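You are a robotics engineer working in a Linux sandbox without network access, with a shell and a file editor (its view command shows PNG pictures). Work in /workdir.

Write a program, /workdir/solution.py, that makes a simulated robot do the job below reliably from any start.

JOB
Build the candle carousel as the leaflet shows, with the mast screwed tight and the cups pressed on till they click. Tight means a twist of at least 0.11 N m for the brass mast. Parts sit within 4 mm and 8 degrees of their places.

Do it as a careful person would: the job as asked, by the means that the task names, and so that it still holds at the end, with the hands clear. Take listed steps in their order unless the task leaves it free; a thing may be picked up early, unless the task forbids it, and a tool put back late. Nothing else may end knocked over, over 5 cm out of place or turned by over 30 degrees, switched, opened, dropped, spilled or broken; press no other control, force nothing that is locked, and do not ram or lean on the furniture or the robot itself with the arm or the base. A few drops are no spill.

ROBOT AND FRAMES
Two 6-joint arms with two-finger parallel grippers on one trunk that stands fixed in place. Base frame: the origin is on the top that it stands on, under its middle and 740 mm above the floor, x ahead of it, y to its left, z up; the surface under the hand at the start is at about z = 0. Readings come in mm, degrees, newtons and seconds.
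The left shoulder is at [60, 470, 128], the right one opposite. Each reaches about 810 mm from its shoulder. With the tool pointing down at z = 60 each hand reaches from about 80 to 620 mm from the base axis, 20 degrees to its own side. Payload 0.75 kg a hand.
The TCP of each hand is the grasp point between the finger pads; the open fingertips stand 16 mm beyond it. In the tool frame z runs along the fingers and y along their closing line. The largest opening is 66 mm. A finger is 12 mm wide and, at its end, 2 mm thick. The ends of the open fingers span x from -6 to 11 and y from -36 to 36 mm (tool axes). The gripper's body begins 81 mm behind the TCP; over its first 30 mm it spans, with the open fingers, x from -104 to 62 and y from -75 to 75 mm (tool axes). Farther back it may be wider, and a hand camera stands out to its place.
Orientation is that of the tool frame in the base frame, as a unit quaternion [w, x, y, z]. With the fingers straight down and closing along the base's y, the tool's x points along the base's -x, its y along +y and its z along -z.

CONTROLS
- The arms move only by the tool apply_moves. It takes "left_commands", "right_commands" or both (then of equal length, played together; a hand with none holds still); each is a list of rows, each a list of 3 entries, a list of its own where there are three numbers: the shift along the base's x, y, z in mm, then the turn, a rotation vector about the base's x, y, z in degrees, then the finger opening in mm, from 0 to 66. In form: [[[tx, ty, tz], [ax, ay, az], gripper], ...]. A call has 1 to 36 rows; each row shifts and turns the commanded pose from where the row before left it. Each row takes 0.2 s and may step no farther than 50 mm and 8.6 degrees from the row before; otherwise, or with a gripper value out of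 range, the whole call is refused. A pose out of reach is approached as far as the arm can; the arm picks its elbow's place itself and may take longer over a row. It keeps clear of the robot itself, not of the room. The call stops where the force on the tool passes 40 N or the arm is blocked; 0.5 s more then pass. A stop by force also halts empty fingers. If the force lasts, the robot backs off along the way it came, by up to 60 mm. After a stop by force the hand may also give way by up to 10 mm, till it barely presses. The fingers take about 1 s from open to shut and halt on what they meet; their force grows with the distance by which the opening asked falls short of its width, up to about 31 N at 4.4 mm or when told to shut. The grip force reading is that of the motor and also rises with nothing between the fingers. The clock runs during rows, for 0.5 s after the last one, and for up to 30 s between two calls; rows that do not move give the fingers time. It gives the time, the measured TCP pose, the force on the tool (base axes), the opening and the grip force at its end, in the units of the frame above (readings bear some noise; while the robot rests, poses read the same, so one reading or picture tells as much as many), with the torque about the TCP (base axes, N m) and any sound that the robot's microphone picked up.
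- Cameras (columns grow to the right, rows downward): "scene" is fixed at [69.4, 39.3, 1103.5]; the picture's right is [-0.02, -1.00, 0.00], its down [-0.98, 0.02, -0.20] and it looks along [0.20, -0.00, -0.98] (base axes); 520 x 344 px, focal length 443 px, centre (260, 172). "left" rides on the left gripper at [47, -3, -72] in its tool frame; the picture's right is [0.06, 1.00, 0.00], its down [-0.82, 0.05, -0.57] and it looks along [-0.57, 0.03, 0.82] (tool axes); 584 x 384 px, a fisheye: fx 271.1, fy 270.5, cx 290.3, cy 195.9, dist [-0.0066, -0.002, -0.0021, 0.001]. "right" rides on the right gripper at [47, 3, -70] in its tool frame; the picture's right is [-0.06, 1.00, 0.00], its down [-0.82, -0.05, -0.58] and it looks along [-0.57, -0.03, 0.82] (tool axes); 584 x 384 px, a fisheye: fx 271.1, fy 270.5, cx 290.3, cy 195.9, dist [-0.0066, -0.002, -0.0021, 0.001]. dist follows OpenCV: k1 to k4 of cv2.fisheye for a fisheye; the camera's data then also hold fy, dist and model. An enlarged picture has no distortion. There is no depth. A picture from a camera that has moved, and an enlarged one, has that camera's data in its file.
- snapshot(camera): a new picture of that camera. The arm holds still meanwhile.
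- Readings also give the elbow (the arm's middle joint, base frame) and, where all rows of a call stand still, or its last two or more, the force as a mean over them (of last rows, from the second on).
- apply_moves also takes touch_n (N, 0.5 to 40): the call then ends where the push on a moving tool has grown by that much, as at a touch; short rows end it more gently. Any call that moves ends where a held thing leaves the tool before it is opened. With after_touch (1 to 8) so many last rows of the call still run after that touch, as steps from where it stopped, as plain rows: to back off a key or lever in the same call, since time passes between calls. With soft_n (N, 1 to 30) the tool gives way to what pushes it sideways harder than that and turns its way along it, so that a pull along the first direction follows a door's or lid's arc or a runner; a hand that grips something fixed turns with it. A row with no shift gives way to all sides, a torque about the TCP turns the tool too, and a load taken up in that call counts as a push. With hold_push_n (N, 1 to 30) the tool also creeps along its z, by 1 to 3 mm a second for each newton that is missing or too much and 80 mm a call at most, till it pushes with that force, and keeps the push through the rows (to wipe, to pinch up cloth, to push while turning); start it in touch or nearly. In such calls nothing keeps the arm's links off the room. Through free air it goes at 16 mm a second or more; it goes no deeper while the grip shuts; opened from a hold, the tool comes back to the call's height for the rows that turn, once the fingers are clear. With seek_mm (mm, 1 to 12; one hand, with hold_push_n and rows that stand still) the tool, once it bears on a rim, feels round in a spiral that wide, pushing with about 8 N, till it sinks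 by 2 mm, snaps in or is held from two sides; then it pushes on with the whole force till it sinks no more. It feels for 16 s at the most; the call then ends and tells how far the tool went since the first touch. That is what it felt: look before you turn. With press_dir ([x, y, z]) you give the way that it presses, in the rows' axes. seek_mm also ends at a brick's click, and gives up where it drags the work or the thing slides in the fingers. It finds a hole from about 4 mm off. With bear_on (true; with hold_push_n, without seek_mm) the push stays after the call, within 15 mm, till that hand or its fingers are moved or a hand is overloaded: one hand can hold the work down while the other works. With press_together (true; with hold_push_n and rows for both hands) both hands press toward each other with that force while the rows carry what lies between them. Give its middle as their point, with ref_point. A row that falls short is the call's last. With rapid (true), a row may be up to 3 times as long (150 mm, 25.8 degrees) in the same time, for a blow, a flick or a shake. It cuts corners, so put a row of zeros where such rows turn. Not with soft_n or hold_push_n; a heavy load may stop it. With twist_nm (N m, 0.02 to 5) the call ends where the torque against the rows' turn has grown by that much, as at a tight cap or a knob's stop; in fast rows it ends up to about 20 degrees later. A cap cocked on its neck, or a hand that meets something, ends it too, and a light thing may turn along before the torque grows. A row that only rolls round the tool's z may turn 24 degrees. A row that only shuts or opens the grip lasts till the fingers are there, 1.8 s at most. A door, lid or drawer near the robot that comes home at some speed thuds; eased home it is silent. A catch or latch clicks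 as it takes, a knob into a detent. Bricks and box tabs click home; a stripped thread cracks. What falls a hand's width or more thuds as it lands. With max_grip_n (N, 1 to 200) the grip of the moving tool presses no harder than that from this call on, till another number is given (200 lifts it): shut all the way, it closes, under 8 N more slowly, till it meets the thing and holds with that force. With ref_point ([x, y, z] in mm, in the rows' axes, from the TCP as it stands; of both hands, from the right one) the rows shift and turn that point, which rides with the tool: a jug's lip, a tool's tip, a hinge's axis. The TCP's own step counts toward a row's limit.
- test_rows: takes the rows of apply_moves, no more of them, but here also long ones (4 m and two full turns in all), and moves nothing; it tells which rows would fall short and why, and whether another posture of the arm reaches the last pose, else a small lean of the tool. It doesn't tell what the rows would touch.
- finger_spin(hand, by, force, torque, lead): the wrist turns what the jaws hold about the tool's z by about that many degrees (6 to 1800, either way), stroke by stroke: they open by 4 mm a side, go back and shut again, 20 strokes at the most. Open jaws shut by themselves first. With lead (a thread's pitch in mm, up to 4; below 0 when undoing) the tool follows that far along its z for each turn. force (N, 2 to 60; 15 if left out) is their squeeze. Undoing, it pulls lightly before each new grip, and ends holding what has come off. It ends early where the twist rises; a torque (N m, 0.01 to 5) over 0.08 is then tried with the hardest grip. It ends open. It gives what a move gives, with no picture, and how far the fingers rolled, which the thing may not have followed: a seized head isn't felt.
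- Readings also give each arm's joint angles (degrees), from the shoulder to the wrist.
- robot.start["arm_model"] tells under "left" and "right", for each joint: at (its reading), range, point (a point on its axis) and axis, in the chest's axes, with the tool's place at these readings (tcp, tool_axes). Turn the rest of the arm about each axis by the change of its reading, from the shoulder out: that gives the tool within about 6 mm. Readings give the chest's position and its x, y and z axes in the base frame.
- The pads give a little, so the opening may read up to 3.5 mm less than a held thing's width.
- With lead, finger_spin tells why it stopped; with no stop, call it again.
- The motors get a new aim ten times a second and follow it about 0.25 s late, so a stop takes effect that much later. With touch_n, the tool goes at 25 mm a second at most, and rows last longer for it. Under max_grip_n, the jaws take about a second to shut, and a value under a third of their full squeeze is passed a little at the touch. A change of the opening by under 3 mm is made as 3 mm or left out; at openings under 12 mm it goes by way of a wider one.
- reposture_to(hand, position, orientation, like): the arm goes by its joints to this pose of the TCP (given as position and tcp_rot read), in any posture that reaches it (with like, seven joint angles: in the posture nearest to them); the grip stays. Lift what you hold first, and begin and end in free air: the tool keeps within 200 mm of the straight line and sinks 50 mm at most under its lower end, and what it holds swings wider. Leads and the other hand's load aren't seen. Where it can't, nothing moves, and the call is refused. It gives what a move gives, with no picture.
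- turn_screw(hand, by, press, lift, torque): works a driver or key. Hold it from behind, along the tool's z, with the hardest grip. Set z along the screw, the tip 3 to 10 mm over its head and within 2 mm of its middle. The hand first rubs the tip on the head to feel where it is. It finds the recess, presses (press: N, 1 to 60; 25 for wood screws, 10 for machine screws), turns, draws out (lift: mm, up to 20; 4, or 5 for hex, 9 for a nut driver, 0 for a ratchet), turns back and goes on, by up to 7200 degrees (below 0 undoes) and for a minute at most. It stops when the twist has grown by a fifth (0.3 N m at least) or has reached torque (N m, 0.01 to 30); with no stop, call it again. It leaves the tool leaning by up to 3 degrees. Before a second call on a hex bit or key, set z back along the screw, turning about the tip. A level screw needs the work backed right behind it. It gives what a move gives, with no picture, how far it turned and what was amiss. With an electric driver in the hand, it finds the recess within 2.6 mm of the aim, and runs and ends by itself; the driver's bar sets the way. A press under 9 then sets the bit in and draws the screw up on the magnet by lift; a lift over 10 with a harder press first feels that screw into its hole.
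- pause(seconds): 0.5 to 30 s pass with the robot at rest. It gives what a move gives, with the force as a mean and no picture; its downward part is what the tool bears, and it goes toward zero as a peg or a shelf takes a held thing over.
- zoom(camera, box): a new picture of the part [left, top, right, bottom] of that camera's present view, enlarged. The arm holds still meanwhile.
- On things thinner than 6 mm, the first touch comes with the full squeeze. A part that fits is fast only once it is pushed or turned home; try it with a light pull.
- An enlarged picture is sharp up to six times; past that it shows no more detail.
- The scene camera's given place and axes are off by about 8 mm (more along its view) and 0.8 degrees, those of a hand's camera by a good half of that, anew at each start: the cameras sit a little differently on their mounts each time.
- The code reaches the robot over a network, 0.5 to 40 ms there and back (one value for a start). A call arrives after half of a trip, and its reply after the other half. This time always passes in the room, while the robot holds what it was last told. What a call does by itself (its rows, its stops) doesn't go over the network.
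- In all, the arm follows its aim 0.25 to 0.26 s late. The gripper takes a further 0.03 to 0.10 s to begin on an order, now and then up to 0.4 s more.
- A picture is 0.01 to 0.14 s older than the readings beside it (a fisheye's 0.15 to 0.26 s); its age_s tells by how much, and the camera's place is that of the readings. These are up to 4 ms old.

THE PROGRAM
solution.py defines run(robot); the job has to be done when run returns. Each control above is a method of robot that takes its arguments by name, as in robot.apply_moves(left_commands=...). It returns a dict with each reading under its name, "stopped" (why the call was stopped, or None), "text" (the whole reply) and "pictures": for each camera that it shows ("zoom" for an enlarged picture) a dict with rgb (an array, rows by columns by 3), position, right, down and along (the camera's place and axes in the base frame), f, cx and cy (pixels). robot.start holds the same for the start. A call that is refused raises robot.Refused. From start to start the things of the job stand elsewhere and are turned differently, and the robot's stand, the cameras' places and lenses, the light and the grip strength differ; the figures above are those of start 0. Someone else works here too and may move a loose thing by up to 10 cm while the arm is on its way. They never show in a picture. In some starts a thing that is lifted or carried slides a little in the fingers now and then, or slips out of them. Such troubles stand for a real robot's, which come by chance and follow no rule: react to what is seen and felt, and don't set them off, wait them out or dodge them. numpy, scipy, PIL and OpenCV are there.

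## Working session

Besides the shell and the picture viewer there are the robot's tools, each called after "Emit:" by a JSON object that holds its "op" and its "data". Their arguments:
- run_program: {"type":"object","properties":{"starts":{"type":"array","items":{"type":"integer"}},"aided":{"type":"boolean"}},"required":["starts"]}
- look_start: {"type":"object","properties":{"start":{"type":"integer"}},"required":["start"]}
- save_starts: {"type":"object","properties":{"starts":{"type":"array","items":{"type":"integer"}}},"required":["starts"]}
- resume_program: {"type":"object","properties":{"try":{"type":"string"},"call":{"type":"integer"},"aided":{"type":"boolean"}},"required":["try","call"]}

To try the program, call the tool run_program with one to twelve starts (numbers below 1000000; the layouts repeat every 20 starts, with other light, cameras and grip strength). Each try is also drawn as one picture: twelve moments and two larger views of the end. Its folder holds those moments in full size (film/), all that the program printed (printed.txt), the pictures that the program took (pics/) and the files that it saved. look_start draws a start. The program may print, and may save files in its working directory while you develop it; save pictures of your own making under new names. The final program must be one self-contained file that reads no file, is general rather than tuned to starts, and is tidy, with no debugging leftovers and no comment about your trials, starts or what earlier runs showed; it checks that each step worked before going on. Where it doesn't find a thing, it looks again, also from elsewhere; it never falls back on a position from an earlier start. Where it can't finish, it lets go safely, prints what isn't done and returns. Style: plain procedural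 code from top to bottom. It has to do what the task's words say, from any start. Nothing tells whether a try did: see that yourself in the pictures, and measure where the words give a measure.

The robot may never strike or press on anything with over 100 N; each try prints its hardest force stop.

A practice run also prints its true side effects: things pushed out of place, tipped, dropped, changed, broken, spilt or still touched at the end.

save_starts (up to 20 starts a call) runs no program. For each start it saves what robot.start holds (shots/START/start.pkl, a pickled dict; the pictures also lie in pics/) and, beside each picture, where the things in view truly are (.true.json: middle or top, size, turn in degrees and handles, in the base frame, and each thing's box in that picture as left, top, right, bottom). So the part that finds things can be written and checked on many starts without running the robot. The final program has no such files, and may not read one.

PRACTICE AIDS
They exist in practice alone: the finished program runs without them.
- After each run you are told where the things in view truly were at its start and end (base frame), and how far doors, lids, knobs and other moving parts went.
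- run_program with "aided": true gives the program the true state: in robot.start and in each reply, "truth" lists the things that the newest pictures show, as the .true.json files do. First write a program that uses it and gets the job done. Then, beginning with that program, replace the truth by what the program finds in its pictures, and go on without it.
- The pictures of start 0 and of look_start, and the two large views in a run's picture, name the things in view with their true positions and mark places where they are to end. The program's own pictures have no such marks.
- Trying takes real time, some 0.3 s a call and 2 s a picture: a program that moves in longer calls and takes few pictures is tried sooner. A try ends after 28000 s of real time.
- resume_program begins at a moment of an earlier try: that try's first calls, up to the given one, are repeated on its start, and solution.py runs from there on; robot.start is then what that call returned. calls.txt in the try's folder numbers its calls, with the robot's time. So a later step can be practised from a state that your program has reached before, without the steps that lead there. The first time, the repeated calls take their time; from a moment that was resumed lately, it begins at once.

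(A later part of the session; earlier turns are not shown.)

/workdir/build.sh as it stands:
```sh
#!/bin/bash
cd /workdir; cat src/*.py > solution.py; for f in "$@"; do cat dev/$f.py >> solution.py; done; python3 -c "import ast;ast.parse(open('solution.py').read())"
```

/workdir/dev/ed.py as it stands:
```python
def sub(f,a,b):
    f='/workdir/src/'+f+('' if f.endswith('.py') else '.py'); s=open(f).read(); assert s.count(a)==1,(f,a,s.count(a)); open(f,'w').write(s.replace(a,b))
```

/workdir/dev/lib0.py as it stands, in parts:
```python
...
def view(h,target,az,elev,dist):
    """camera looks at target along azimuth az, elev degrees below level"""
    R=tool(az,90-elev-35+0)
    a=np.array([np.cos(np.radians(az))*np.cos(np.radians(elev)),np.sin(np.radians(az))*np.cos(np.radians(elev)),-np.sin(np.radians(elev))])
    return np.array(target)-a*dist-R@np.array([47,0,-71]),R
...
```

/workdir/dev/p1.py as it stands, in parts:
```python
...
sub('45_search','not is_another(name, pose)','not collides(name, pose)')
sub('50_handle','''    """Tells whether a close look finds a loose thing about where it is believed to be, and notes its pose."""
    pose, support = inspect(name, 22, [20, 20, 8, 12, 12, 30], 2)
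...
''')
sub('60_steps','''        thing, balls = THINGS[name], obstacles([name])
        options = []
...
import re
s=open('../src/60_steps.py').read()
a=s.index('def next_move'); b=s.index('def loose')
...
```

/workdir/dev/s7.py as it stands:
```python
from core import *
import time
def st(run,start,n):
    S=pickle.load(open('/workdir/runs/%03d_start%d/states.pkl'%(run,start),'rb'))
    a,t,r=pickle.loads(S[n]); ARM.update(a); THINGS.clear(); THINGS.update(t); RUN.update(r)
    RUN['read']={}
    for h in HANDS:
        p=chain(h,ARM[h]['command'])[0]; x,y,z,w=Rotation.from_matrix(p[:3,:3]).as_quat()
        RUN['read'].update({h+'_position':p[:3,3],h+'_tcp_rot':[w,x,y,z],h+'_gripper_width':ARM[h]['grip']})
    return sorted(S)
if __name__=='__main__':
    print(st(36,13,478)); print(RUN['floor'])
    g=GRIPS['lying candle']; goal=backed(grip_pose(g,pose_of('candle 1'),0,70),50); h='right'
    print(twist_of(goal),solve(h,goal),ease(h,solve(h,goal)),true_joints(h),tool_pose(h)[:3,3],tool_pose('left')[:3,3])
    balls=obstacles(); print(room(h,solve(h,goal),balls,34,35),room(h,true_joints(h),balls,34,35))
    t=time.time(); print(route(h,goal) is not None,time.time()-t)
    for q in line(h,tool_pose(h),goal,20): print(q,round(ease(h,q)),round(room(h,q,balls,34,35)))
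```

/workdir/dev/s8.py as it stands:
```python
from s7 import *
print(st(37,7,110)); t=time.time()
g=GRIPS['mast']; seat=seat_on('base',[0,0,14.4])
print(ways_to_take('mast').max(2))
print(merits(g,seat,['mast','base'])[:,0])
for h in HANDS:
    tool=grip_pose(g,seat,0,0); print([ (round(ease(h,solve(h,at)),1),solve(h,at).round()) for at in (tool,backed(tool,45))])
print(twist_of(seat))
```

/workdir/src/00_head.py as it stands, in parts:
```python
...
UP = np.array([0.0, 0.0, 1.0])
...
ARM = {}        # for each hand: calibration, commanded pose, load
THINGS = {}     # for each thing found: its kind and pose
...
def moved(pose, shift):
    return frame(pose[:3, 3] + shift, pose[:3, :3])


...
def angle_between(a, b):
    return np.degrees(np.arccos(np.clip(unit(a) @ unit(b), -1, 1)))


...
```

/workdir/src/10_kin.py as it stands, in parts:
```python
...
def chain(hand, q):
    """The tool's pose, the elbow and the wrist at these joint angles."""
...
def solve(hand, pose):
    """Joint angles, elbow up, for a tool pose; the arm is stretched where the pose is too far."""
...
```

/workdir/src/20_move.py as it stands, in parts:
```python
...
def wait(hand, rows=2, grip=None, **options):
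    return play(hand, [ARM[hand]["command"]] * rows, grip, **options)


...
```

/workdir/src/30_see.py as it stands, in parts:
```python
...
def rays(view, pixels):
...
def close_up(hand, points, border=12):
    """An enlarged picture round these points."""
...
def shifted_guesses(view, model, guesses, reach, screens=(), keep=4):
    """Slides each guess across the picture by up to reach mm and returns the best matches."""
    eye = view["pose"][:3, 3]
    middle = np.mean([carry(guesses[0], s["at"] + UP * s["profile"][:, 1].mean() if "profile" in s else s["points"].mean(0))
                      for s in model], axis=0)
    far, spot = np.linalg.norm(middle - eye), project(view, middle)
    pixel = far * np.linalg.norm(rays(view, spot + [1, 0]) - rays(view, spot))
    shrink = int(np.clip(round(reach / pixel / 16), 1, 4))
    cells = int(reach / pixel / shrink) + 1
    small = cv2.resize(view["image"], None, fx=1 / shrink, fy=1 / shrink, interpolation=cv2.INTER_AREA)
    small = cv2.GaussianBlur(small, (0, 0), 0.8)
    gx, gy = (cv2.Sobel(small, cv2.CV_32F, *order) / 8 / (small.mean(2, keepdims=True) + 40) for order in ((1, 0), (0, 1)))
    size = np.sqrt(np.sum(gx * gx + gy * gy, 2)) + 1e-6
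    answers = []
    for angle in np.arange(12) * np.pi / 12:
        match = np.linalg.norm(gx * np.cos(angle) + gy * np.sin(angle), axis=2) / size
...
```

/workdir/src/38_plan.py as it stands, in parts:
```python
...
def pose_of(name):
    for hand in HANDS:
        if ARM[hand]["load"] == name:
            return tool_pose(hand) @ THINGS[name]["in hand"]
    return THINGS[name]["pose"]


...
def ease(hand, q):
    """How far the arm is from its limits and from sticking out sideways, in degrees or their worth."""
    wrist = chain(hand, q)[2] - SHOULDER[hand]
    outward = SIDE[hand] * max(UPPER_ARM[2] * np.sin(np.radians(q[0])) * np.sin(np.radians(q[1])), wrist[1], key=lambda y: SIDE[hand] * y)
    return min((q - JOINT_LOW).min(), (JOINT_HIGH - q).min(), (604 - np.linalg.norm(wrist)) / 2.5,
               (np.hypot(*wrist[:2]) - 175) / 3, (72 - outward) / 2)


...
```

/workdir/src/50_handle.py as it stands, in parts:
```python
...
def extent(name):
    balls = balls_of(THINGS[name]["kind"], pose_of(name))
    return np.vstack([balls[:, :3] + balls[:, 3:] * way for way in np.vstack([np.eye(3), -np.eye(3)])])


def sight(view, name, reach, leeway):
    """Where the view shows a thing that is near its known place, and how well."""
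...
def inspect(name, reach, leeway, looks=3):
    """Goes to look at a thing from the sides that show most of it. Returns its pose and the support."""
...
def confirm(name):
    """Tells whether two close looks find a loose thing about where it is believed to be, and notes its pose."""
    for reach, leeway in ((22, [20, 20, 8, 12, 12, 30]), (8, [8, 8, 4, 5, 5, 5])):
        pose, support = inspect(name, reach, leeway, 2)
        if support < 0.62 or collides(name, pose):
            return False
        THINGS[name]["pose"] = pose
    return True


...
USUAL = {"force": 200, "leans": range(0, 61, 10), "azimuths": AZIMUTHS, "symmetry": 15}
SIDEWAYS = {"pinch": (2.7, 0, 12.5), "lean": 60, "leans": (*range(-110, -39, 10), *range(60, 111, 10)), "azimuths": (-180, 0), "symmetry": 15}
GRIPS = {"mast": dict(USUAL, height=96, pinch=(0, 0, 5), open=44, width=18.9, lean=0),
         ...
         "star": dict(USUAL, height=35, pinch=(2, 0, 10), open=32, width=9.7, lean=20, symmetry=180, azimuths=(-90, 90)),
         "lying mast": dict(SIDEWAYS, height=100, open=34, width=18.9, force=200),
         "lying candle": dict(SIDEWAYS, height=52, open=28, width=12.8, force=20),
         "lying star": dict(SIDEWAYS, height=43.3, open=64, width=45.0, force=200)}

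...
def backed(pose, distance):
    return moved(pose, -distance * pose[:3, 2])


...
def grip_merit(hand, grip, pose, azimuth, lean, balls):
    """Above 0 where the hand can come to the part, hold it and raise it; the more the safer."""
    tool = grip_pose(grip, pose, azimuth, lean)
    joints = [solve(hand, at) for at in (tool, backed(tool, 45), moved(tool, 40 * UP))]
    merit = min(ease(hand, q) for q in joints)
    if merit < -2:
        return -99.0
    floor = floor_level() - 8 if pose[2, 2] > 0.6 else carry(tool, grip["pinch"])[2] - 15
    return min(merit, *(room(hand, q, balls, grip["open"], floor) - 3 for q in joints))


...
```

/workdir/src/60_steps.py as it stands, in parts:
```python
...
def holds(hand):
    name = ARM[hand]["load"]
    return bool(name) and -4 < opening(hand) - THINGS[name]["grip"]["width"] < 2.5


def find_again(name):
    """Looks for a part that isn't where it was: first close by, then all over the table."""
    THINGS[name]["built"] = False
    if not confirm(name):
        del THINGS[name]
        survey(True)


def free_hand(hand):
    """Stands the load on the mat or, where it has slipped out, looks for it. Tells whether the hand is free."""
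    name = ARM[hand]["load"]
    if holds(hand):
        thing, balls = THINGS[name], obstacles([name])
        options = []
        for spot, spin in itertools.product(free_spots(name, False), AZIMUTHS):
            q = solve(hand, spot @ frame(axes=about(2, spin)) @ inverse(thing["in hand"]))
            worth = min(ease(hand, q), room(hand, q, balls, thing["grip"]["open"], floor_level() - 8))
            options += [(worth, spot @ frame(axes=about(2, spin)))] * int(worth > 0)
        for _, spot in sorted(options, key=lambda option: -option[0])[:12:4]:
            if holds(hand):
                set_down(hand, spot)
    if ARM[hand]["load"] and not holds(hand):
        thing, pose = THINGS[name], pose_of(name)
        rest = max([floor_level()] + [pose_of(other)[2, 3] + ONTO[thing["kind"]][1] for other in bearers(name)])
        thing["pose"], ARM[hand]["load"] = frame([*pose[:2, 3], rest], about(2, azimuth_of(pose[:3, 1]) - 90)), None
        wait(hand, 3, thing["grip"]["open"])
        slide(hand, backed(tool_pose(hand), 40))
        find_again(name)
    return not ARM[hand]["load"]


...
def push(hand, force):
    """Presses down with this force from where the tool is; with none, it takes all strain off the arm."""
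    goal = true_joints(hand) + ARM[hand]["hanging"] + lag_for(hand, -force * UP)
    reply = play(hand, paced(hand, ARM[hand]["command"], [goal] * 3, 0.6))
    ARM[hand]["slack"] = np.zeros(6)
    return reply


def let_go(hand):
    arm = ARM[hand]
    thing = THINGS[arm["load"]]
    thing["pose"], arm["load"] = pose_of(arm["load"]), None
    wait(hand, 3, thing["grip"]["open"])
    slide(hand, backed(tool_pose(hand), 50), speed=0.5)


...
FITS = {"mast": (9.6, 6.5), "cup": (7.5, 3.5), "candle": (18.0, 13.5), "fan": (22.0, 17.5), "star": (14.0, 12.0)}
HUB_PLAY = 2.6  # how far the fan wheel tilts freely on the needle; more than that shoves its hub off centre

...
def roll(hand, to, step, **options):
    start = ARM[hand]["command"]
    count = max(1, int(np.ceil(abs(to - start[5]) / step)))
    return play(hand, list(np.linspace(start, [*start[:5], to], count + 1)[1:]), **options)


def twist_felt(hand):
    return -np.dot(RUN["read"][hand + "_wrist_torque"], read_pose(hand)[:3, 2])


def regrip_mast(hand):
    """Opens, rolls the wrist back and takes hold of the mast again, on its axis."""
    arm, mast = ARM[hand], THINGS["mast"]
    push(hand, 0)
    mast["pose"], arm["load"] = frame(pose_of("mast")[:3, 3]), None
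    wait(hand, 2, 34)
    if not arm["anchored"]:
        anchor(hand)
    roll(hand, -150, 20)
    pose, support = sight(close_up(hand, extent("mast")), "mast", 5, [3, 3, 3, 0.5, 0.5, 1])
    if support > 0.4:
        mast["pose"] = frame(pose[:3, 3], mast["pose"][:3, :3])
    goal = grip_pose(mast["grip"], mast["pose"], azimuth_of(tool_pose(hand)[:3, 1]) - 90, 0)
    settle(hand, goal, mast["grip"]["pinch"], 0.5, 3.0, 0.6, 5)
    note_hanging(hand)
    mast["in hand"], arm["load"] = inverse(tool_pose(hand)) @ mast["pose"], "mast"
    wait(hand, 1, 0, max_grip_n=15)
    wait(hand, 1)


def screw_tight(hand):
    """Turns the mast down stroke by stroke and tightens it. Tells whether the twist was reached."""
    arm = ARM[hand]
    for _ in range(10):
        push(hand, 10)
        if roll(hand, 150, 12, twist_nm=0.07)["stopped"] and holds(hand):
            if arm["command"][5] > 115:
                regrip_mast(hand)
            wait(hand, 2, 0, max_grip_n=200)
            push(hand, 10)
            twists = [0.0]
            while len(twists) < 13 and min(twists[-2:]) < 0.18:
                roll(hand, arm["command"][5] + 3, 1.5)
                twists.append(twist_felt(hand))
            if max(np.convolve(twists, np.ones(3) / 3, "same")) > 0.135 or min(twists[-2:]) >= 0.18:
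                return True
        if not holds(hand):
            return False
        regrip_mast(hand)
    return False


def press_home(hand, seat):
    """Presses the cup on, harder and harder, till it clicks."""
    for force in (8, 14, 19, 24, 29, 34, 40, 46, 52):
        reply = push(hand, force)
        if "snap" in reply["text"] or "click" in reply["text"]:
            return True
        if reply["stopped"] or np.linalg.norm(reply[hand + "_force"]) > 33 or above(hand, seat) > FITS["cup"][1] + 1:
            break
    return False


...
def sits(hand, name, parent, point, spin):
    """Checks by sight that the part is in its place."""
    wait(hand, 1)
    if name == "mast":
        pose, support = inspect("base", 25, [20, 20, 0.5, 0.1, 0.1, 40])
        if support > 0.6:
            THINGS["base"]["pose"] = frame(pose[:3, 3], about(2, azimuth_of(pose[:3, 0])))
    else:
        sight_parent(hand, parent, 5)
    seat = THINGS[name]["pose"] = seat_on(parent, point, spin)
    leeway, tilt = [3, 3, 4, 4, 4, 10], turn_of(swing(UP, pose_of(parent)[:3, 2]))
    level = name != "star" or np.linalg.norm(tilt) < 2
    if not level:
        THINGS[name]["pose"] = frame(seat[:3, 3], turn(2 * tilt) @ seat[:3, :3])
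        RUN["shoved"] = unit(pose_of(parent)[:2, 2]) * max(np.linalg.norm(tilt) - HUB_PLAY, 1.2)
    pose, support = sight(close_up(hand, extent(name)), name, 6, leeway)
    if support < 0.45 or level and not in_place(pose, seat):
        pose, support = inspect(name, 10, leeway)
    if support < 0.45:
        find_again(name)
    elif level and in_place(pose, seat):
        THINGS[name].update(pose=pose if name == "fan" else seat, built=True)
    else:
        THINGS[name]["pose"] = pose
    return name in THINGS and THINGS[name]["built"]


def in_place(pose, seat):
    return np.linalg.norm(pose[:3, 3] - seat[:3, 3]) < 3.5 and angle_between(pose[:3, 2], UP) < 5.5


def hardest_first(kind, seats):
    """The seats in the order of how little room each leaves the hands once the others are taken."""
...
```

```bash
cd /workdir/dev; cat > p2.py <<'EOF'
from ed import sub
sub('50_handle','''    joints = [solve(hand, at) for at in (tool, backed(tool, 45), moved(tool, 40 * UP))]
    merit = min(ease(hand, q) for q in joints)
    if merit < -2:
        return -99.0
''','''    poses = (tool, backed(tool, 45), moved(tool, 40 * UP))
    joints = [solve(hand, at) for at in poses]
    merit = min(ease(hand, q) for q in joints)
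    if -4 < merit < 0:
        merit -= max(np.linalg.norm(chain(hand, q)[0][:3, 3] - at[:3, 3]) for q, at in zip(joints, poses)) / 12
    if merit <= -4:
        return -99.0
''')
sub('50_handle','if support < 0.62 or collides','if support < 0.58 or collides')
sub('50_handle','SIDEWAYS = {"pinch": (2.7, 0, 12.5), "lean": 60,','SIDEWAYS = {"lean": 60,')
sub('50_handle','height=100, open=34,','height=100, pinch=(2.7, 0, 11.5), open=34,')
sub('50_handle','height=52, open=28,','height=52, pinch=(2.7, 0, 13.5), open=28,')
sub('50_handle','height=43.3, open=64,','height=43.3, pinch=(2.7, 0, 15), open=64,')
sub('30_see','''    pixel = far * np.linalg.norm(rays(view, spot + [1, 0]) - rays(view, spot))
''','''    pixel = far / view["focal"][0]
''')
sub('60_steps','''"mast", 5, [3, 3, 3, 0.5, 0.5, 1])''','''"mast", 9, [5, 5, 3, 0.5, 0.5, 1])''')
s=open('../src/60_steps.py').read()
a=s.index('def screw_tight'); b=s.index('def press_home')
s=s[:a]+'''def tighten(hand):
    """Turns on in small steps with the hardest grip. Tells whether the twist was reached."""
    wait(hand, 2, 0, max_grip_n=200)
    push(hand, 10)
    twists = [0.0]
    while len(twists) < 13 and min(twists[-2:]) < 0.18 and holds(hand):
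        roll(hand, ARM[hand]["command"][5] + 3, 1.5)
        twists.append(twist_felt(hand))
    return min(twists[-2:]) >= 0.18 or max(np.convolve(twists, np.ones(4) / 4, "same")) > 0.14


def screw_tight(hand):
    """Turns the mast down stroke by stroke and tightens it. Tells whether that worked."""
    for _ in range(10):
        push(hand, 10)
        if roll(hand, 150, 12, twist_nm=0.07)["stopped"]:
            regrip_mast(hand)
            if tighten(hand):
                return True
        regrip_mast(hand)
        if not holds(hand):
            break
    return False


'''+s[b:]
open('../src/60_steps.py','w').write(s)
sub('60_steps','''            if holds(hand):
                if kind != "star":
                    push(hand, 0)
                let_go(hand)
                if fast and sits(hand, name, parent, point, spin):
                    return name
''','''            if holds(hand) or fast and kind in FASTENED:
                if kind != "star":
                    push(hand, 0)
                let_go(hand)
                if (fast or kind == "mast") and sits(hand, name, parent, point, spin):
                    return name if fast else None
''')
sub('60_steps','''HUB_PLAY = 2.6''','''FASTENED = ("mast", "cup")
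HUB_PLAY = 2.6''')
sub('60_steps','''    pose, support = sight(close_up(hand, extent(name)), name, 6, leeway)
    if support < 0.45 or level and not in_place(pose, seat):
        pose, support = inspect(name, 10, leeway)
    if support < 0.45:
        find_again(name)
    elif level and in_place(pose, seat):
        THINGS[name].update(pose=pose if name == "fan" else seat, built=True)
    else:
        THINGS[name]["pose"] = pose
    return name in THINGS and THINGS[name]["built"]


def in_place(pose, seat):
    return np.linalg.norm(pose[:3, 3] - seat[:3, 3]) < 3.5 and angle_between(pose[:3, 2], UP) < 5.5
''','''    pose, support = sight(close_up(hand, extent(name)), name, 6, leeway)
    if support < 0.45 or level and not in_place(name, pose, seat):
        pose, support = inspect(name, 10, leeway)
    if support < 0.45:
        find_again(name)
    else:
        THINGS[name]["pose"] = pose
    if name in THINGS and level and in_place(name, pose_of(name), seat):
        THINGS[name].update(pose=pose_of(name) if name == "fan" else seat, built=True)
        return True
    return False


def in_place(name, pose, seat):
    within = 8 if THINGS[name]["kind"] in FASTENED else 3.5
    return np.linalg.norm(pose[:3, 3] - seat[:3, 3]) < within and angle_between(pose[:3, 2], UP) < 5.5
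''')
EOF
python3 p2.py; python3 s8.py | tail -8; cd ..; grep -h "roll j5 -1[0-4]" runs/03[3467]*/log.txt | awk '{print $4,$6}' | tr '\n' ' ' | sed 's/-147/\n/g' | cut -c1-120 | head -40
```

```text
[110]
[[ 39.49  47.97  47.51  45.76  45.91  45.51  41.24]
 [-99.   -99.   -99.     6.57  20.18  20.23  23.52]]
[[ -2.74  -2.74  -2.74  -2.74  -2.74  -2.74  -2.74  -2.74  -2.74  -2.74  -2.74  -2.74  -2.74  -2.74  -2.74  -2.74  -2.74  -2.74  -2.74  -2.74 -99.    -2.74  -2.74  -2.74]
 [ -3.07  -3.07  -3.07  -3.07 -99.    -3.07  -3.07  -3.07  -3.07  -3.07  -3.07  -3.07  -3.07  -3.07  -3.07  -3.07  -3.07  -3.07  -3.07  -3.07  -3.07  -3.07  -3.07  -3.07]]
[(np.float64(5.6), array([-57.,  46.,  38.,   0.,  96., -56.])), (np.float64(-2.7), array([-57.,  55.,  11.,   0., 113., -56.]))]
[(np.float64(3.9), array([57., 48., 34.,  0., 98., 59.])), (np.float64(-2.7), array([ 57.,  55.,  11.,   0., 113.,  59.]))]
[361.75   2.56  23.54   0.     0.    -1.08]

 0.169 -144 0.169 -141 0.220 -138 0.209 
 0.239 -144 0.177 -141 0.191 -138 0.191 
 0.099 -144 0.109 -141 0.111 -138 0.130 -135 0.149 -132 0.180 -129 0.199 -126 0.209 
 0.159 -144 0.178 -141 0.199 -138 0.203 
 0.203 -144 0.203 
 0.164 -144 0.165 -141 0.208 -138 0.186 
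```

```bash
cd /workdir; ./build.sh h
```

```text
(no output)
```

Emit:
{"op": "run_program", "data": {"starts": [40,41,42,43,44,45,46,47,48,49], "aided": true}}

```text
start 40: the program ran to its end; ended at 716 s after 580 calls; force stops 0; side effects: none; picture: runs/038_start40/film.png
truly, at the start (base frame, mm): chime candle middle [425.0, -190.0, 53.0], turned -90.0 degrees; chime candle middle [425.0, -240.0, 53.0], turned -90.0 degrees; chime candle middle [425.0, -290.0, 53.0], turned -90.0 degrees; brass fan wheel middle [425.0, 257.0, 29.0], turned -99.0 degrees; red star middle [265.0, 200.0, 43.0], turned -90.0 degrees; brass mast middle [295.0, 95.0, 84.0], turned -90.0 degrees; brass candle cup middle [293.0, -251.0, 24.0], turned 38.0 degrees; brass candle cup middle [169.0, -201.0, 19.0], turned 97.0 degrees; brass candle cup middle [355.0, -396.0, 24.0], turned 152.0 degrees; red iron base middle [355.0, -40.0, 21.0], turned -90.0 degrees; green work board middle [445.0, -40.0, 18.0], turned -90.0 degrees
truly, at the end (base frame, mm): chime candle middle [330.0, 0.0, 72.0], turned -60.0 degrees; chime candle middle [330.0, -82.0, 72.0], turned -92.0 degrees; chime candle middle [401.0, -41.0, 72.0], turned -72.0 degrees; brass fan wheel middle [354.0, -40.0, 171.0], turned -180.0 degrees; red star middle [354.0, -40.0, 207.0], turned -90.0 degrees; brass mast middle [354.0, -41.0, 98.0], turned -81.0 degrees; brass candle cup middle [401.0, -41.0, 38.0], turned 68.0 degrees; brass candle cup middle [331.0, -81.0, 38.0], turned 9.0 degrees; brass candle cup middle [331.0, 0.0, 38.0], turned 167.0 degrees; red iron base middle [354.0, -41.0, 21.0], turned -90.0 degrees
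The carousel is built.

start 41: the program ran to its end; ended at 845 s after 640 calls; force stops 0; side effects: none; picture: runs/038_start41/film.png
truly, at the start (base frame, mm): chime candle middle [425.0, -190.0, 53.0], turned -90.0 degrees; chime candle middle [425.0, -240.0, 53.0], turned -90.0 degrees; chime candle middle [425.0, -290.0, 53.0], turned -90.0 degrees; brass fan wheel middle [387.0, 122.0, 29.0], turned -92.0 degrees; red star middle [265.0, 200.0, 43.0], turned -90.0 degrees; brass mast middle [295.0, 95.0, 84.0], turned -90.0 degrees; brass candle cup middle [244.0, -123.0, 24.0], turned -6.0 degrees; brass candle cup middle [429.0, -357.0, 24.0], turned 177.0 degrees; brass candle cup middle [286.0, -256.0, 24.0], turned 59.0 degrees; red iron base middle [355.0, -40.0, 21.0], turned -90.0 degrees; green work board middle [445.0, -40.0, 18.0], turned -90.0 degrees; leaflet middle [599.0, -40.0, 142.0], turned -90.0 degrees
truly, at the end (base frame, mm): chime candle middle [331.0, 1.0, 72.0], turned -60.0 degrees; chime candle middle [331.0, -81.0, 72.0], turned -93.0 degrees; chime candle middle [401.0, -41.0, 72.0], turned -74.0 degrees; brass fan wheel middle [355.0, -40.0, 171.0], turned -135.0 degrees; red star middle [355.0, -41.0, 207.0], turned -90.0 degrees; brass mast middle [355.0, -40.0, 98.0], turned -84.0 degrees; brass candle cup middle [402.0, -40.0, 38.0], turned -8.0 degrees; brass candle cup middle [331.0, -81.0, 38.0], turned -157.0 degrees; brass candle cup middle [331.0, 0.0, 38.0], turned 70.0 degrees; red iron base middle [355.0, -40.0, 21.0], turned -90.0 degrees
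The carousel is built.

start 42: the program ran to its end; ended at 671 s after 557 calls; force stops 0; side effects: none; picture: runs/038_start42/film.png
truly, at the start (base frame, mm): chime candle middle [425.0, -90.0, 53.0], turned -90.0 degrees; chime candle middle [425.0, -140.0, 53.0], turned -90.0 degrees; chime candle middle [425.0, -190.0, 53.0], turned -90.0 degrees; brass fan wheel middle [430.0, 372.0, 29.0], turned 83.0 degrees; red star middle [265.0, 300.0, 43.0], turned -90.0 degrees; brass mast middle [295.0, 195.0, 84.0], turned -90.0 degrees; brass candle cup middle [383.0, 188.0, 24.0], turned 155.0 degrees; brass candle cup middle [195.0, 40.0, 24.0], turned -4.0 degrees; brass candle cup middle [234.0, -254.0, 24.0], turned 171.0 degrees; red iron base middle [355.0, 60.0, 21.0], turned -90.0 degrees; green work board middle [445.0, 60.0, 18.0], turned -90.0 degrees; leaflet middle [599.0, 60.0, 142.0], turned -90.0 degrees
truly, at the end (base frame, mm): chime candle middle [331.0, 101.0, 72.0], turned -84.0 degrees; chime candle middle [401.0, 60.0, 72.0], turned 179.0 degrees; chime candle middle [331.0, 20.0, 72.0], turned -90.0 degrees; brass fan wheel middle [355.0, 60.0, 171.0], turned 44.0 degrees; red star middle [355.0, 60.0, 207.0], turned -90.0 degrees; brass mast middle [355.0, 60.0, 98.0], turned -76.0 degrees; brass candle cup middle [331.0, 101.0, 38.0], turned 160.0 degrees; brass candle cup middle [402.0, 60.0, 38.0], turned -23.0 degrees; brass candle cup middle [331.0, 20.0, 38.0], turned -146.0 degrees; red iron base middle [355.0, 60.0, 21.0], turned -90.0 degrees; soap bar middle [310.0, -685.0, 9.0], turned -2.0 degrees
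truly, parts that move: red mailer left inner wall turns from 90 (shut) to 0 (open) degrees: 0 at the start, 0 to 0 on the way, 0 at the end; red mailer left outer wall turns from 90 (shut) to 0 (open) degrees: -0 at the start, -0 to -0 on the way, -0 at the end; red mailer left back ear turns from 90 (shut) to 0 (open) degrees: 0 at the start, 0 to 0 on the way, 0 at the end
The carousel is built.

start 43: the program ran to its end; ended at 681 s after 543 calls; force stops 0; side effects: none; picture: runs/038_start43/film.png
truly, at the start (base frame, mm): chime candle middle [425.0, -140.0, 53.0], turned -90.0 degrees; chime candle middle [425.0, -190.0, 53.0], turned -90.0 degrees; chime candle middle [425.0, -240.0, 53.0], turned -90.0 degrees; brass fan wheel middle [430.0, 313.0, 29.0], turned -178.0 degrees; red star middle [265.0, 250.0, 43.0], turned -90.0 degrees; brass mast middle [295.0, 145.0, 84.0], turned -90.0 degrees; brass candle cup middle [452.0, -295.0, 24.0], turned -97.0 degrees; brass candle cup middle [238.0, 45.0, 24.0], turned 73.0 degrees; brass candle cup middle [350.0, -107.0, 24.0], turned 164.0 degrees; red iron base middle [355.0, 10.0, 21.0], turned -90.0 degrees; green work board middle [445.0, 10.0, 18.0], turned -90.0 degrees; leaflet middle [599.0, 10.0, 142.0], turned -90.0 degrees
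truly, at the end (base frame, mm): chime candle middle [331.0, 50.0, 72.0], turned -92.0 degrees; chime candle middle [329.0, -31.0, 72.0], turned -93.0 degrees; chime candle middle [401.0, 8.0, 72.0], turned -92.0 degrees; brass fan wheel middle [353.0, 10.0, 171.0], turned 178.0 degrees; red star middle [353.0, 11.0, 207.0], turned -92.0 degrees; brass mast middle [354.0, 10.0, 98.0], turned -85.0 degrees; brass candle cup middle [331.0, 51.0, 38.0], turned 176.0 degrees; brass candle cup middle [401.0, 8.0, 38.0], turned 58.0 degrees; brass candle cup middle [329.0, -30.0, 38.0], turned 175.0 degrees
truly, parts that move: red mailer left inner wall turns from 90 (shut) to 0 (open) degrees: 0 at the start, 0 to 0 on the way, 0 at the end
The carousel is built.

start 44: the program ran to its end; ended at 730 s after 619 calls; force stops 0; side effects: none; picture: runs/038_start44/film.png
truly, at the start (base frame, mm): chime candle middle [425.0, -90.0, 53.0], turned -90.0 degrees; chime candle middle [425.0, -140.0, 53.0], turned -90.0 degrees; chime candle middle [425.0, -190.0, 53.0], turned -90.0 degrees; brass fan wheel middle [435.0, 368.0, 29.0], turned 34.0 degrees; red star middle [265.0, 300.0, 43.0], turned -90.0 degrees; brass mast middle [295.0, 195.0, 84.0], turned -90.0 degrees; brass candle cup middle [209.0, 265.0, 24.0], turned -52.0 degrees; brass candle cup middle [223.0, -32.0, 24.0], turned -132.0 degrees; brass candle cup middle [298.0, -260.0, 24.0], turned -164.0 degrees; red iron base middle [355.0, 60.0, 21.0], turned -90.0 degrees; green work board middle [445.0, 60.0, 18.0], turned -90.0 degrees; leaflet middle [599.0, 60.0, 142.0], turned -90.0 degrees
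truly, at the end (base frame, mm): chime candle middle [331.0, 101.0, 72.0], turned -78.0 degrees; chime candle middle [402.0, 59.0, 72.0], turned 177.0 degrees; chime candle middle [331.0, 19.0, 72.0], turned -92.0 degrees; brass fan wheel middle [354.0, 60.0, 171.0], turned -1.0 degrees; red star middle [354.0, 60.0, 207.0], turned -91.0 degrees; brass mast middle [354.0, 60.0, 98.0], turned -87.0 degrees; brass candle cup middle [331.0, 101.0, 38.0], turned 172.0 degrees; brass candle cup middle [401.0, 59.0, 38.0], turned -163.0 degrees; brass candle cup middle [330.0, 20.0, 38.0], turned 165.0 degrees; red iron base middle [354.0, 60.0, 21.0], turned -91.0 degrees; soap bar middle [310.0, -685.0, 9.0], turned -2.0 degrees
truly, parts that move: red mailer left inner wall turns from 90 (shut) to 0 (open) degrees: 0 at the start, 0 to 0 on the way, 0 at the end; red mailer left outer wall turns from 90 (shut) to 0 (open) degrees: -0 at the start, -0 to -0 on the way, -0 at the end
The carousel is built.

start 45: the program ran to its end; ended at 737 s after 592 calls; force stops 0; side effects: none; picture: runs/038_start45/film.png
truly, at the start (base frame, mm): chime candle middle [425.0, -90.0, 53.0], turned -90.0 degrees; chime candle middle [425.0, -140.0, 53.0], turned -90.0 degrees; chime candle middle [425.0, -190.0, 53.0], turned -90.0 degrees; brass fan wheel middle [387.0, 232.0, 29.0], turned 175.0 degrees; red star middle [265.0, 300.0, 43.0], turned -90.0 degrees; brass mast middle [295.0, 195.0, 84.0], turned -90.0 degrees; brass candle cup middle [284.0, -291.0, 24.0], turned -142.0 degrees; brass candle cup middle [194.0, -175.0, 24.0], turned 33.0 degrees; brass candle cup middle [372.0, -237.0, 24.0], turned 118.0 degrees; red iron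 base middle [355.0, 60.0, 21.0], turned -90.0 degrees; green work board middle [445.0, 60.0, 18.0], turned -90.0 degrees; leaflet middle [599.0, 60.0, 142.0], turned -90.0 degrees
truly, at the end (base frame, mm): chime candle middle [330.0, 101.0, 72.0], turned -107.0 degrees; chime candle middle [400.0, 58.0, 72.0], turned 173.0 degrees; chime candle middle [327.0, 20.0, 72.0], turned -93.0 degrees; brass fan wheel middle [352.0, 59.0, 171.0], turned 134.0 degrees; red star middle [353.0, 60.0, 207.0], turned -91.0 degrees; brass mast middle [353.0, 60.0, 98.0], turned -82.0 degrees; brass candle cup middle [400.0, 58.0, 38.0], turned -142.0 degrees; brass candle cup middle [331.0, 101.0, 38.0], turned 49.0 degrees; brass candle cup middle [328.0, 20.0, 38.0], turned 139.0 degrees; red iron base middle [353.0, 60.0, 21.0], turned -92.0 degrees; soap bar middle [310.0, -685.0, 9.0], turned -2.0 degrees
truly, parts that move: red mailer left inner wall turns from 90 (shut) to 0 (open) degrees: 0 at the start, 0 to 0 on the way, 0 at the end; red mailer left outer wall turns from 90 (shut) to 0 (open) degrees: -0 at the start, -0 to -0 on the way, -0 at the end; red mailer left back ear turns from 90 (shut) to 0 (open) degrees: 0 at the start, 0 to 0 on the way, 0 at the end
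The carousel is built.

start 46: the program ran to its end; ended at 701 s after 551 calls; force stops 0; side effects: none; picture: runs/038_start46/film.png
truly, at the start (base frame, mm): chime candle middle [425.0, -140.0, 53.0], turned -90.0 degrees; chime candle middle [425.0, -190.0, 53.0], turned -90.0 degrees; chime candle middle [425.0, -240.0, 53.0], turned -90.0 degrees; brass fan wheel middle [410.0, 292.0, 29.0], turned -76.0 degrees; red star middle [265.0, 250.0, 43.0], turned -90.0 degrees; brass mast middle [295.0, 145.0, 84.0], turned -90.0 degrees; brass candle cup middle [433.0, 131.0, 24.0], turned -127.0 degrees; brass candle cup middle [340.0, -193.0, 24.0], turned 28.0 degrees; brass candle cup middle [267.0, -175.0, 24.0], turned 135.0 degrees; red iron base middle [355.0, 10.0, 21.0], turned -90.0 degrees; green work board middle [445.0, 10.0, 18.0], turned -90.0 degrees; leaflet middle [599.0, 10.0, 142.0], turned -90.0 degrees
truly, at the end (base frame, mm): chime candle middle [332.0, 51.0, 72.0], turned -81.0 degrees; chime candle middle [331.0, -31.0, 72.0], turned -90.0 degrees; chime candle middle [402.0, 10.0, 72.0], turned -92.0 degrees; brass fan wheel middle [355.0, 10.0, 171.0], turned -91.0 degrees; red star middle [355.0, 11.0, 207.0], turned -90.0 degrees; brass mast middle [355.0, 10.0, 98.0], turned -82.0 degrees; brass candle cup middle [331.0, 51.0, 38.0], turned -172.0 degrees; brass candle cup middle [331.0, -30.0, 38.0], turned 40.0 degrees; brass candle cup middle [402.0, 10.0, 38.0], turned 162.0 degrees
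The carousel is built.

start 47: the program ran to its end; ended at 745 s after 566 calls; force stops 0; side effects: none; picture: runs/038_start47/film.png
truly, at the start (base frame, mm): chime candle middle [425.0, -140.0, 53.0], turned -90.0 degrees; chime candle middle [425.0, -190.0, 53.0], turned -90.0 degrees; chime candle middle [425.0, -240.0, 53.0], turned -90.0 degrees; brass fan wheel middle [419.0, 341.0, 29.0], turned 121.0 degrees; red star middle [265.0, 250.0, 43.0], turned -90.0 degrees; brass mast middle [295.0, 145.0, 84.0], turned -90.0 degrees; brass candle cup middle [169.0, -230.0, 15.0], turned -19.0 degrees; brass candle cup middle [219.0, -132.0, 24.0], turned -142.0 degrees; brass candle cup middle [287.0, -100.0, 24.0], turned -175.0 degrees; red iron base middle [355.0, 10.0, 21.0], turned -90.0 degrees; green work board middle [445.0, 10.0, 18.0], turned -90.0 degrees; leaflet middle [599.0, 10.0, 142.0], turned -90.0 degrees
truly, at the end (base frame, mm): chime candle middle [330.0, 51.0, 72.0], turned -139.0 degrees; chime candle middle [327.0, -30.0, 72.0], turned -94.0 degrees; chime candle middle [399.0, 8.0, 72.0], turned -93.0 degrees; brass fan wheel middle [353.0, 10.0, 171.0], turned 88.0 degrees; red star middle [353.0, 10.0, 207.0], turned -92.0 degrees; brass mast middle [353.0, 9.0, 98.0], turned -86.0 degrees; brass candle cup middle [327.0, -30.0, 38.0], turned -96.0 degrees; brass candle cup middle [399.0, 8.0, 38.0], turned -136.0 degrees; brass candle cup middle [331.0, 51.0, 38.0], turned 124.0 degrees
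truly, parts that move: red mailer left inner wall turns from 90 (shut) to 0 (open) degrees: 0 at the start, 0 to 0 on the way, 0 at the end
The carousel is built.

start 48: the program ran to its end; ended at 728 s after 553 calls; force stops 0; side effects: none; picture: runs/038_start48/film.png
truly, at the start (base frame, mm): chime candle middle [425.0, -90.0, 53.0], turned -90.0 degrees; chime candle middle [425.0, -140.0, 53.0], turned -90.0 degrees; chime candle middle [425.0, -190.0, 53.0], turned -90.0 degrees; brass fan wheel middle [173.0, 312.0, 23.0], turned 78.0 degrees; red star middle [265.0, 300.0, 43.0], turned -90.0 degrees; brass mast middle [295.0, 195.0, 84.0], turned -90.0 degrees; brass candle cup middle [360.0, -131.0, 24.0], turned 126.0 degrees; brass candle cup middle [176.0, 18.0, 20.0], turned 94.0 degrees; brass candle cup middle [318.0, -249.0, 24.0], turned -116.0 degrees; red iron base middle [355.0, 60.0, 21.0], turned -90.0 degrees; green work board middle [445.0, 60.0, 18.0], turned -90.0 degrees; leaflet middle [599.0, 60.0, 142.0], turned -90.0 degrees
truly, at the end (base frame, mm): chime candle middle [332.0, 101.0, 72.0], turned -139.0 degrees; chime candle middle [401.0, 60.0, 72.0], turned 175.0 degrees; chime candle middle [331.0, 20.0, 72.0], turned -94.0 degrees; brass fan wheel middle [355.0, 60.0, 171.0], turned 44.0 degrees; red star middle [355.0, 60.0, 207.0], turned -91.0 degrees; brass mast middle [355.0, 60.0, 98.0], turned -85.0 degrees; brass candle cup middle [402.0, 60.0, 38.0], turned 40.0 degrees; brass candle cup middle [331.0, 101.0, 38.0], turned -168.0 degrees; brass candle cup middle [331.0, 20.0, 38.0], turned -122.0 degrees; red iron base middle [355.0, 60.0, 21.0], turned -90.0 degrees; soap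 bar middle [310.0, -685.0, 9.0], turned -2.0 degrees
truly, parts that move: red mailer left inner wall turns from 90 (shut) to 0 (open) degrees: 0 at the start, 0 to 0 on the way, 0 at the end; red mailer left wall top turns from 90 (shut) to 0 (open) degrees: 0 at the start, 0 to 0 on the way, 0 at the end; red mailer left back ear turns from 90 (shut) to 0 (open) degrees: 0 at the start, 0 to 0 on the way, 0 at the end; red mailer left outer wall turns from 90 (shut) to 0 (open) degrees: -0 at the start, -0 to -0 on the way, -0 at the end
The carousel is built.

start 49: the program ran to its end; ended at 729 s after 590 calls; force stops 0; side effects: none; picture: runs/038_start49/film.png
truly, at the start (base frame, mm): chime candle middle [375.0, -140.0, 53.0], turned -90.0 degrees; chime candle middle [375.0, -190.0, 53.0], turned -90.0 degrees; chime candle middle [375.0, -240.0, 53.0], turned -90.0 degrees; brass fan wheel middle [357.0, 294.0, 29.0], turned -20.0 degrees; red star middle [215.0, 250.0, 43.0], turned -90.0 degrees; brass mast middle [245.0, 145.0, 84.0], turned -90.0 degrees; brass candle cup middle [328.0, -216.0, 24.0], turned 93.0 degrees; brass candle cup middle [199.0, -276.0, 24.0], turned -7.0 degrees; brass candle cup middle [286.0, -101.0, 24.0], turned 7.0 degrees; red iron base middle [305.0, 10.0, 21.0], turned -90.0 degrees; green work board middle [395.0, 10.0, 18.0], turned -90.0 degrees; leaflet middle [549.0, 10.0, 142.0], turned -90.0 degrees
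truly, at the end (base frame, mm): chime candle middle [281.0, 52.0, 72.0], turned -105.0 degrees; chime candle middle [281.0, -29.0, 72.0], turned -93.0 degrees; chime candle middle [352.0, 12.0, 72.0], turned -73.0 degrees; brass fan wheel middle [304.0, 12.0, 171.0], turned -45.0 degrees; red star middle [304.0, 12.0, 207.0], turned 91.0 degrees; brass mast middle [304.0, 12.0, 98.0], turned -85.0 degrees; brass candle cup middle [281.0, -29.0, 38.0], turned 127.0 degrees; brass candle cup middle [351.0, 12.0, 38.0], turned -9.0 degrees; brass candle cup middle [281.0, 52.0, 38.0], turned -27.0 degrees
The carousel is built.
```

```bash
cd /workdir; python3 dev/sum.py 38 | grep -v LOST | uniq | cut -c1-200 | head -90
```

```text
== 038_start40 The carousel is built. 579 end: real 977 clock 715.9
    confirm T
   117 > set_down (left [229.2 -38.9 8.2 0. 0. 0. ])
   294 > insert (right base [-23.5 40.8 14. hovers 2 
   344 > insert (right base [-23.6 -40.8 14 hovers 2 
   FINAL 10 wheel [0, 1] t1 z171 | star [0, 1] t1 z207 y-90 | base [0, 0] t0 z21 y-90
== 038_start41 The carousel is built. 639 end: real 1108 clock 845.2
    confirm T
   117 > set_down (left [231.7 -39.4 8.5 0. 0. 0. ])
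   142 > insert (right base [ 0. 0. 14.4] 0 hovers 2 
   269 > insert (right base [47.1 0. 14.2]  hovers 2 
   310 sight #74 cup 2 0.11 d[ 1. -0.6 0.7] tilt 4.6 at [ 288.3 -255.8 11. ] [218, -291, 24] y59 t0 z9
   311 > find_again (cup 2)
    confirm FT
   365 < pick False
   464 sight #118 cup 1 0.16 d[-14.5 1.9 0.2] tilt 0.0 at [390.2 -38.8 23.6] [402, -40, 38] y-8 t0 z23
   FINAL 10 wheel [0, 0] t0 z171 | star [0, -1] t0 z207 y-90 | base [0, 0] t0 z21 y-90
== 038_start42 The carousel is built. 556 end: real 938 clock 670.8
    confirm T
   FINAL 11 wheel [0, 0] t0 z171 | star [0, 0] t0 z207 y-90 | base [0, 0] t0 z21 y-90
== 038_start43 The carousel is built. 542 end: real 954 clock 680.7
    confirm T
   205 sight #52 mast 0.88 d[-3.6 -6.6 11.2] tilt 0.4 at [354.6 10.8 23.3] [354, 10, 98] y-75 t0 z23
   368 sight #93 cup 3 0.00 d[0. 0. 0.] tilt 0.0 at [334.2 50.9 24.1] [331, 51, 38] y176 t0 z23
   498 sight #131 mast 0.49 d[-0.6 -0.1 0. ] tilt 0.0 at [353.8 10.4 24.1] [354, 10, 98] y-85 t0 z23
   FINAL 9 wheel [-1, 0] t0 z171 | star [-1, 1] t0 z207 y-92
== 038_start44 The carousel is built. 618 end: real 1042 clock 729.9
    confirm T
   240 > insert (left base [47.1 0. 14.2] - hovers 2 
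   375 > insert (left cup 2 [ 0. 0. 11.] 15 hovers 2 
   FINAL 11 wheel [0, 0] t0 z171 | star [0, 0] t0 z207 y-91 | base [0, 0] t0 z21 y-91
== 038_start45 The carousel is built. 591 end: real 958 clock 736.9
    confirm TT
   267 sight #69 cup 1 0.89 d[-8.1 2.5 2. ] tilt 0.5 at [ 186.5 -171.5 11.8] [194, -175, 24] y33 t0 z9
   320 !! apply_moves ['stopped in row 10 (right hand): the held thing left the tool']
   320 travel FAILED right [ 397.9 55.1 87.4 -123.5 73.7 58.1]
   319 > insert (right base [47.1 0. 14.2]  hovers 0 FAILED
   322 > find_again (cup 3)
    confirm T
   FINAL 11 wheel [-1, -1] t0 z171 | star [0, 0] t0 z207 y-91 | base [0, 0] t0 z21 y-92
== 038_start46 The carousel is built. 550 end: real 978 clock 700.8
    confirm TT
   306 > insert (left base [-23.5 40.8 14.2 hovers 2 
   374 sight #98 cup 1 0.23 d[ 2.7 -11.6 0.1] tilt 0.0 at [331.1 39.5 23.2] [331, 51, 38] y-172 t0 z23
   FINAL 9 wheel [0, 0] t0 z171 | star [0, 1] t0 z207 y-90
== 038_start47 The carousel is built. 565 end: real 988 clock 744.6
    confirm TT
   245 !! apply_moves ['stopped in row 5 (right hand): the held thing left the tool']
   245 < pick False
   247 > find_again (cup 1)
    confirm T
   388 sight #100 cup 1 0.00 d[0. 0. 0.] tilt 0.0 at [405.3 -0. 24. ] [399, 8, 38] y-136 t0 z23
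   431 sight #112 cup 3 0.44 d[ 0.5 0.9 -0. ] tilt 0.0 at [337.5 44.1 23.7] [331, 51, 38] y124 t0 z23
   FINAL 9 wheel [0, 1] t0 z171 | star [0, 1] t0 z207 y-92
== 038_start48 The carousel is built. 552 end: real 980 clock 727.6
    confirm TTT
   FINAL 11 wheel [0, 0] t0 z171 | star [0, 0] t0 z207 y-91 | base [0, 0] t0 z21 y-90
== 038_start49 The carousel is built. 589 end: real 991 clock 729.4
    confirm TT
   FINAL 9 wheel [0, 0] t0 z171 | star [0, 0] t0 z207 y91
```

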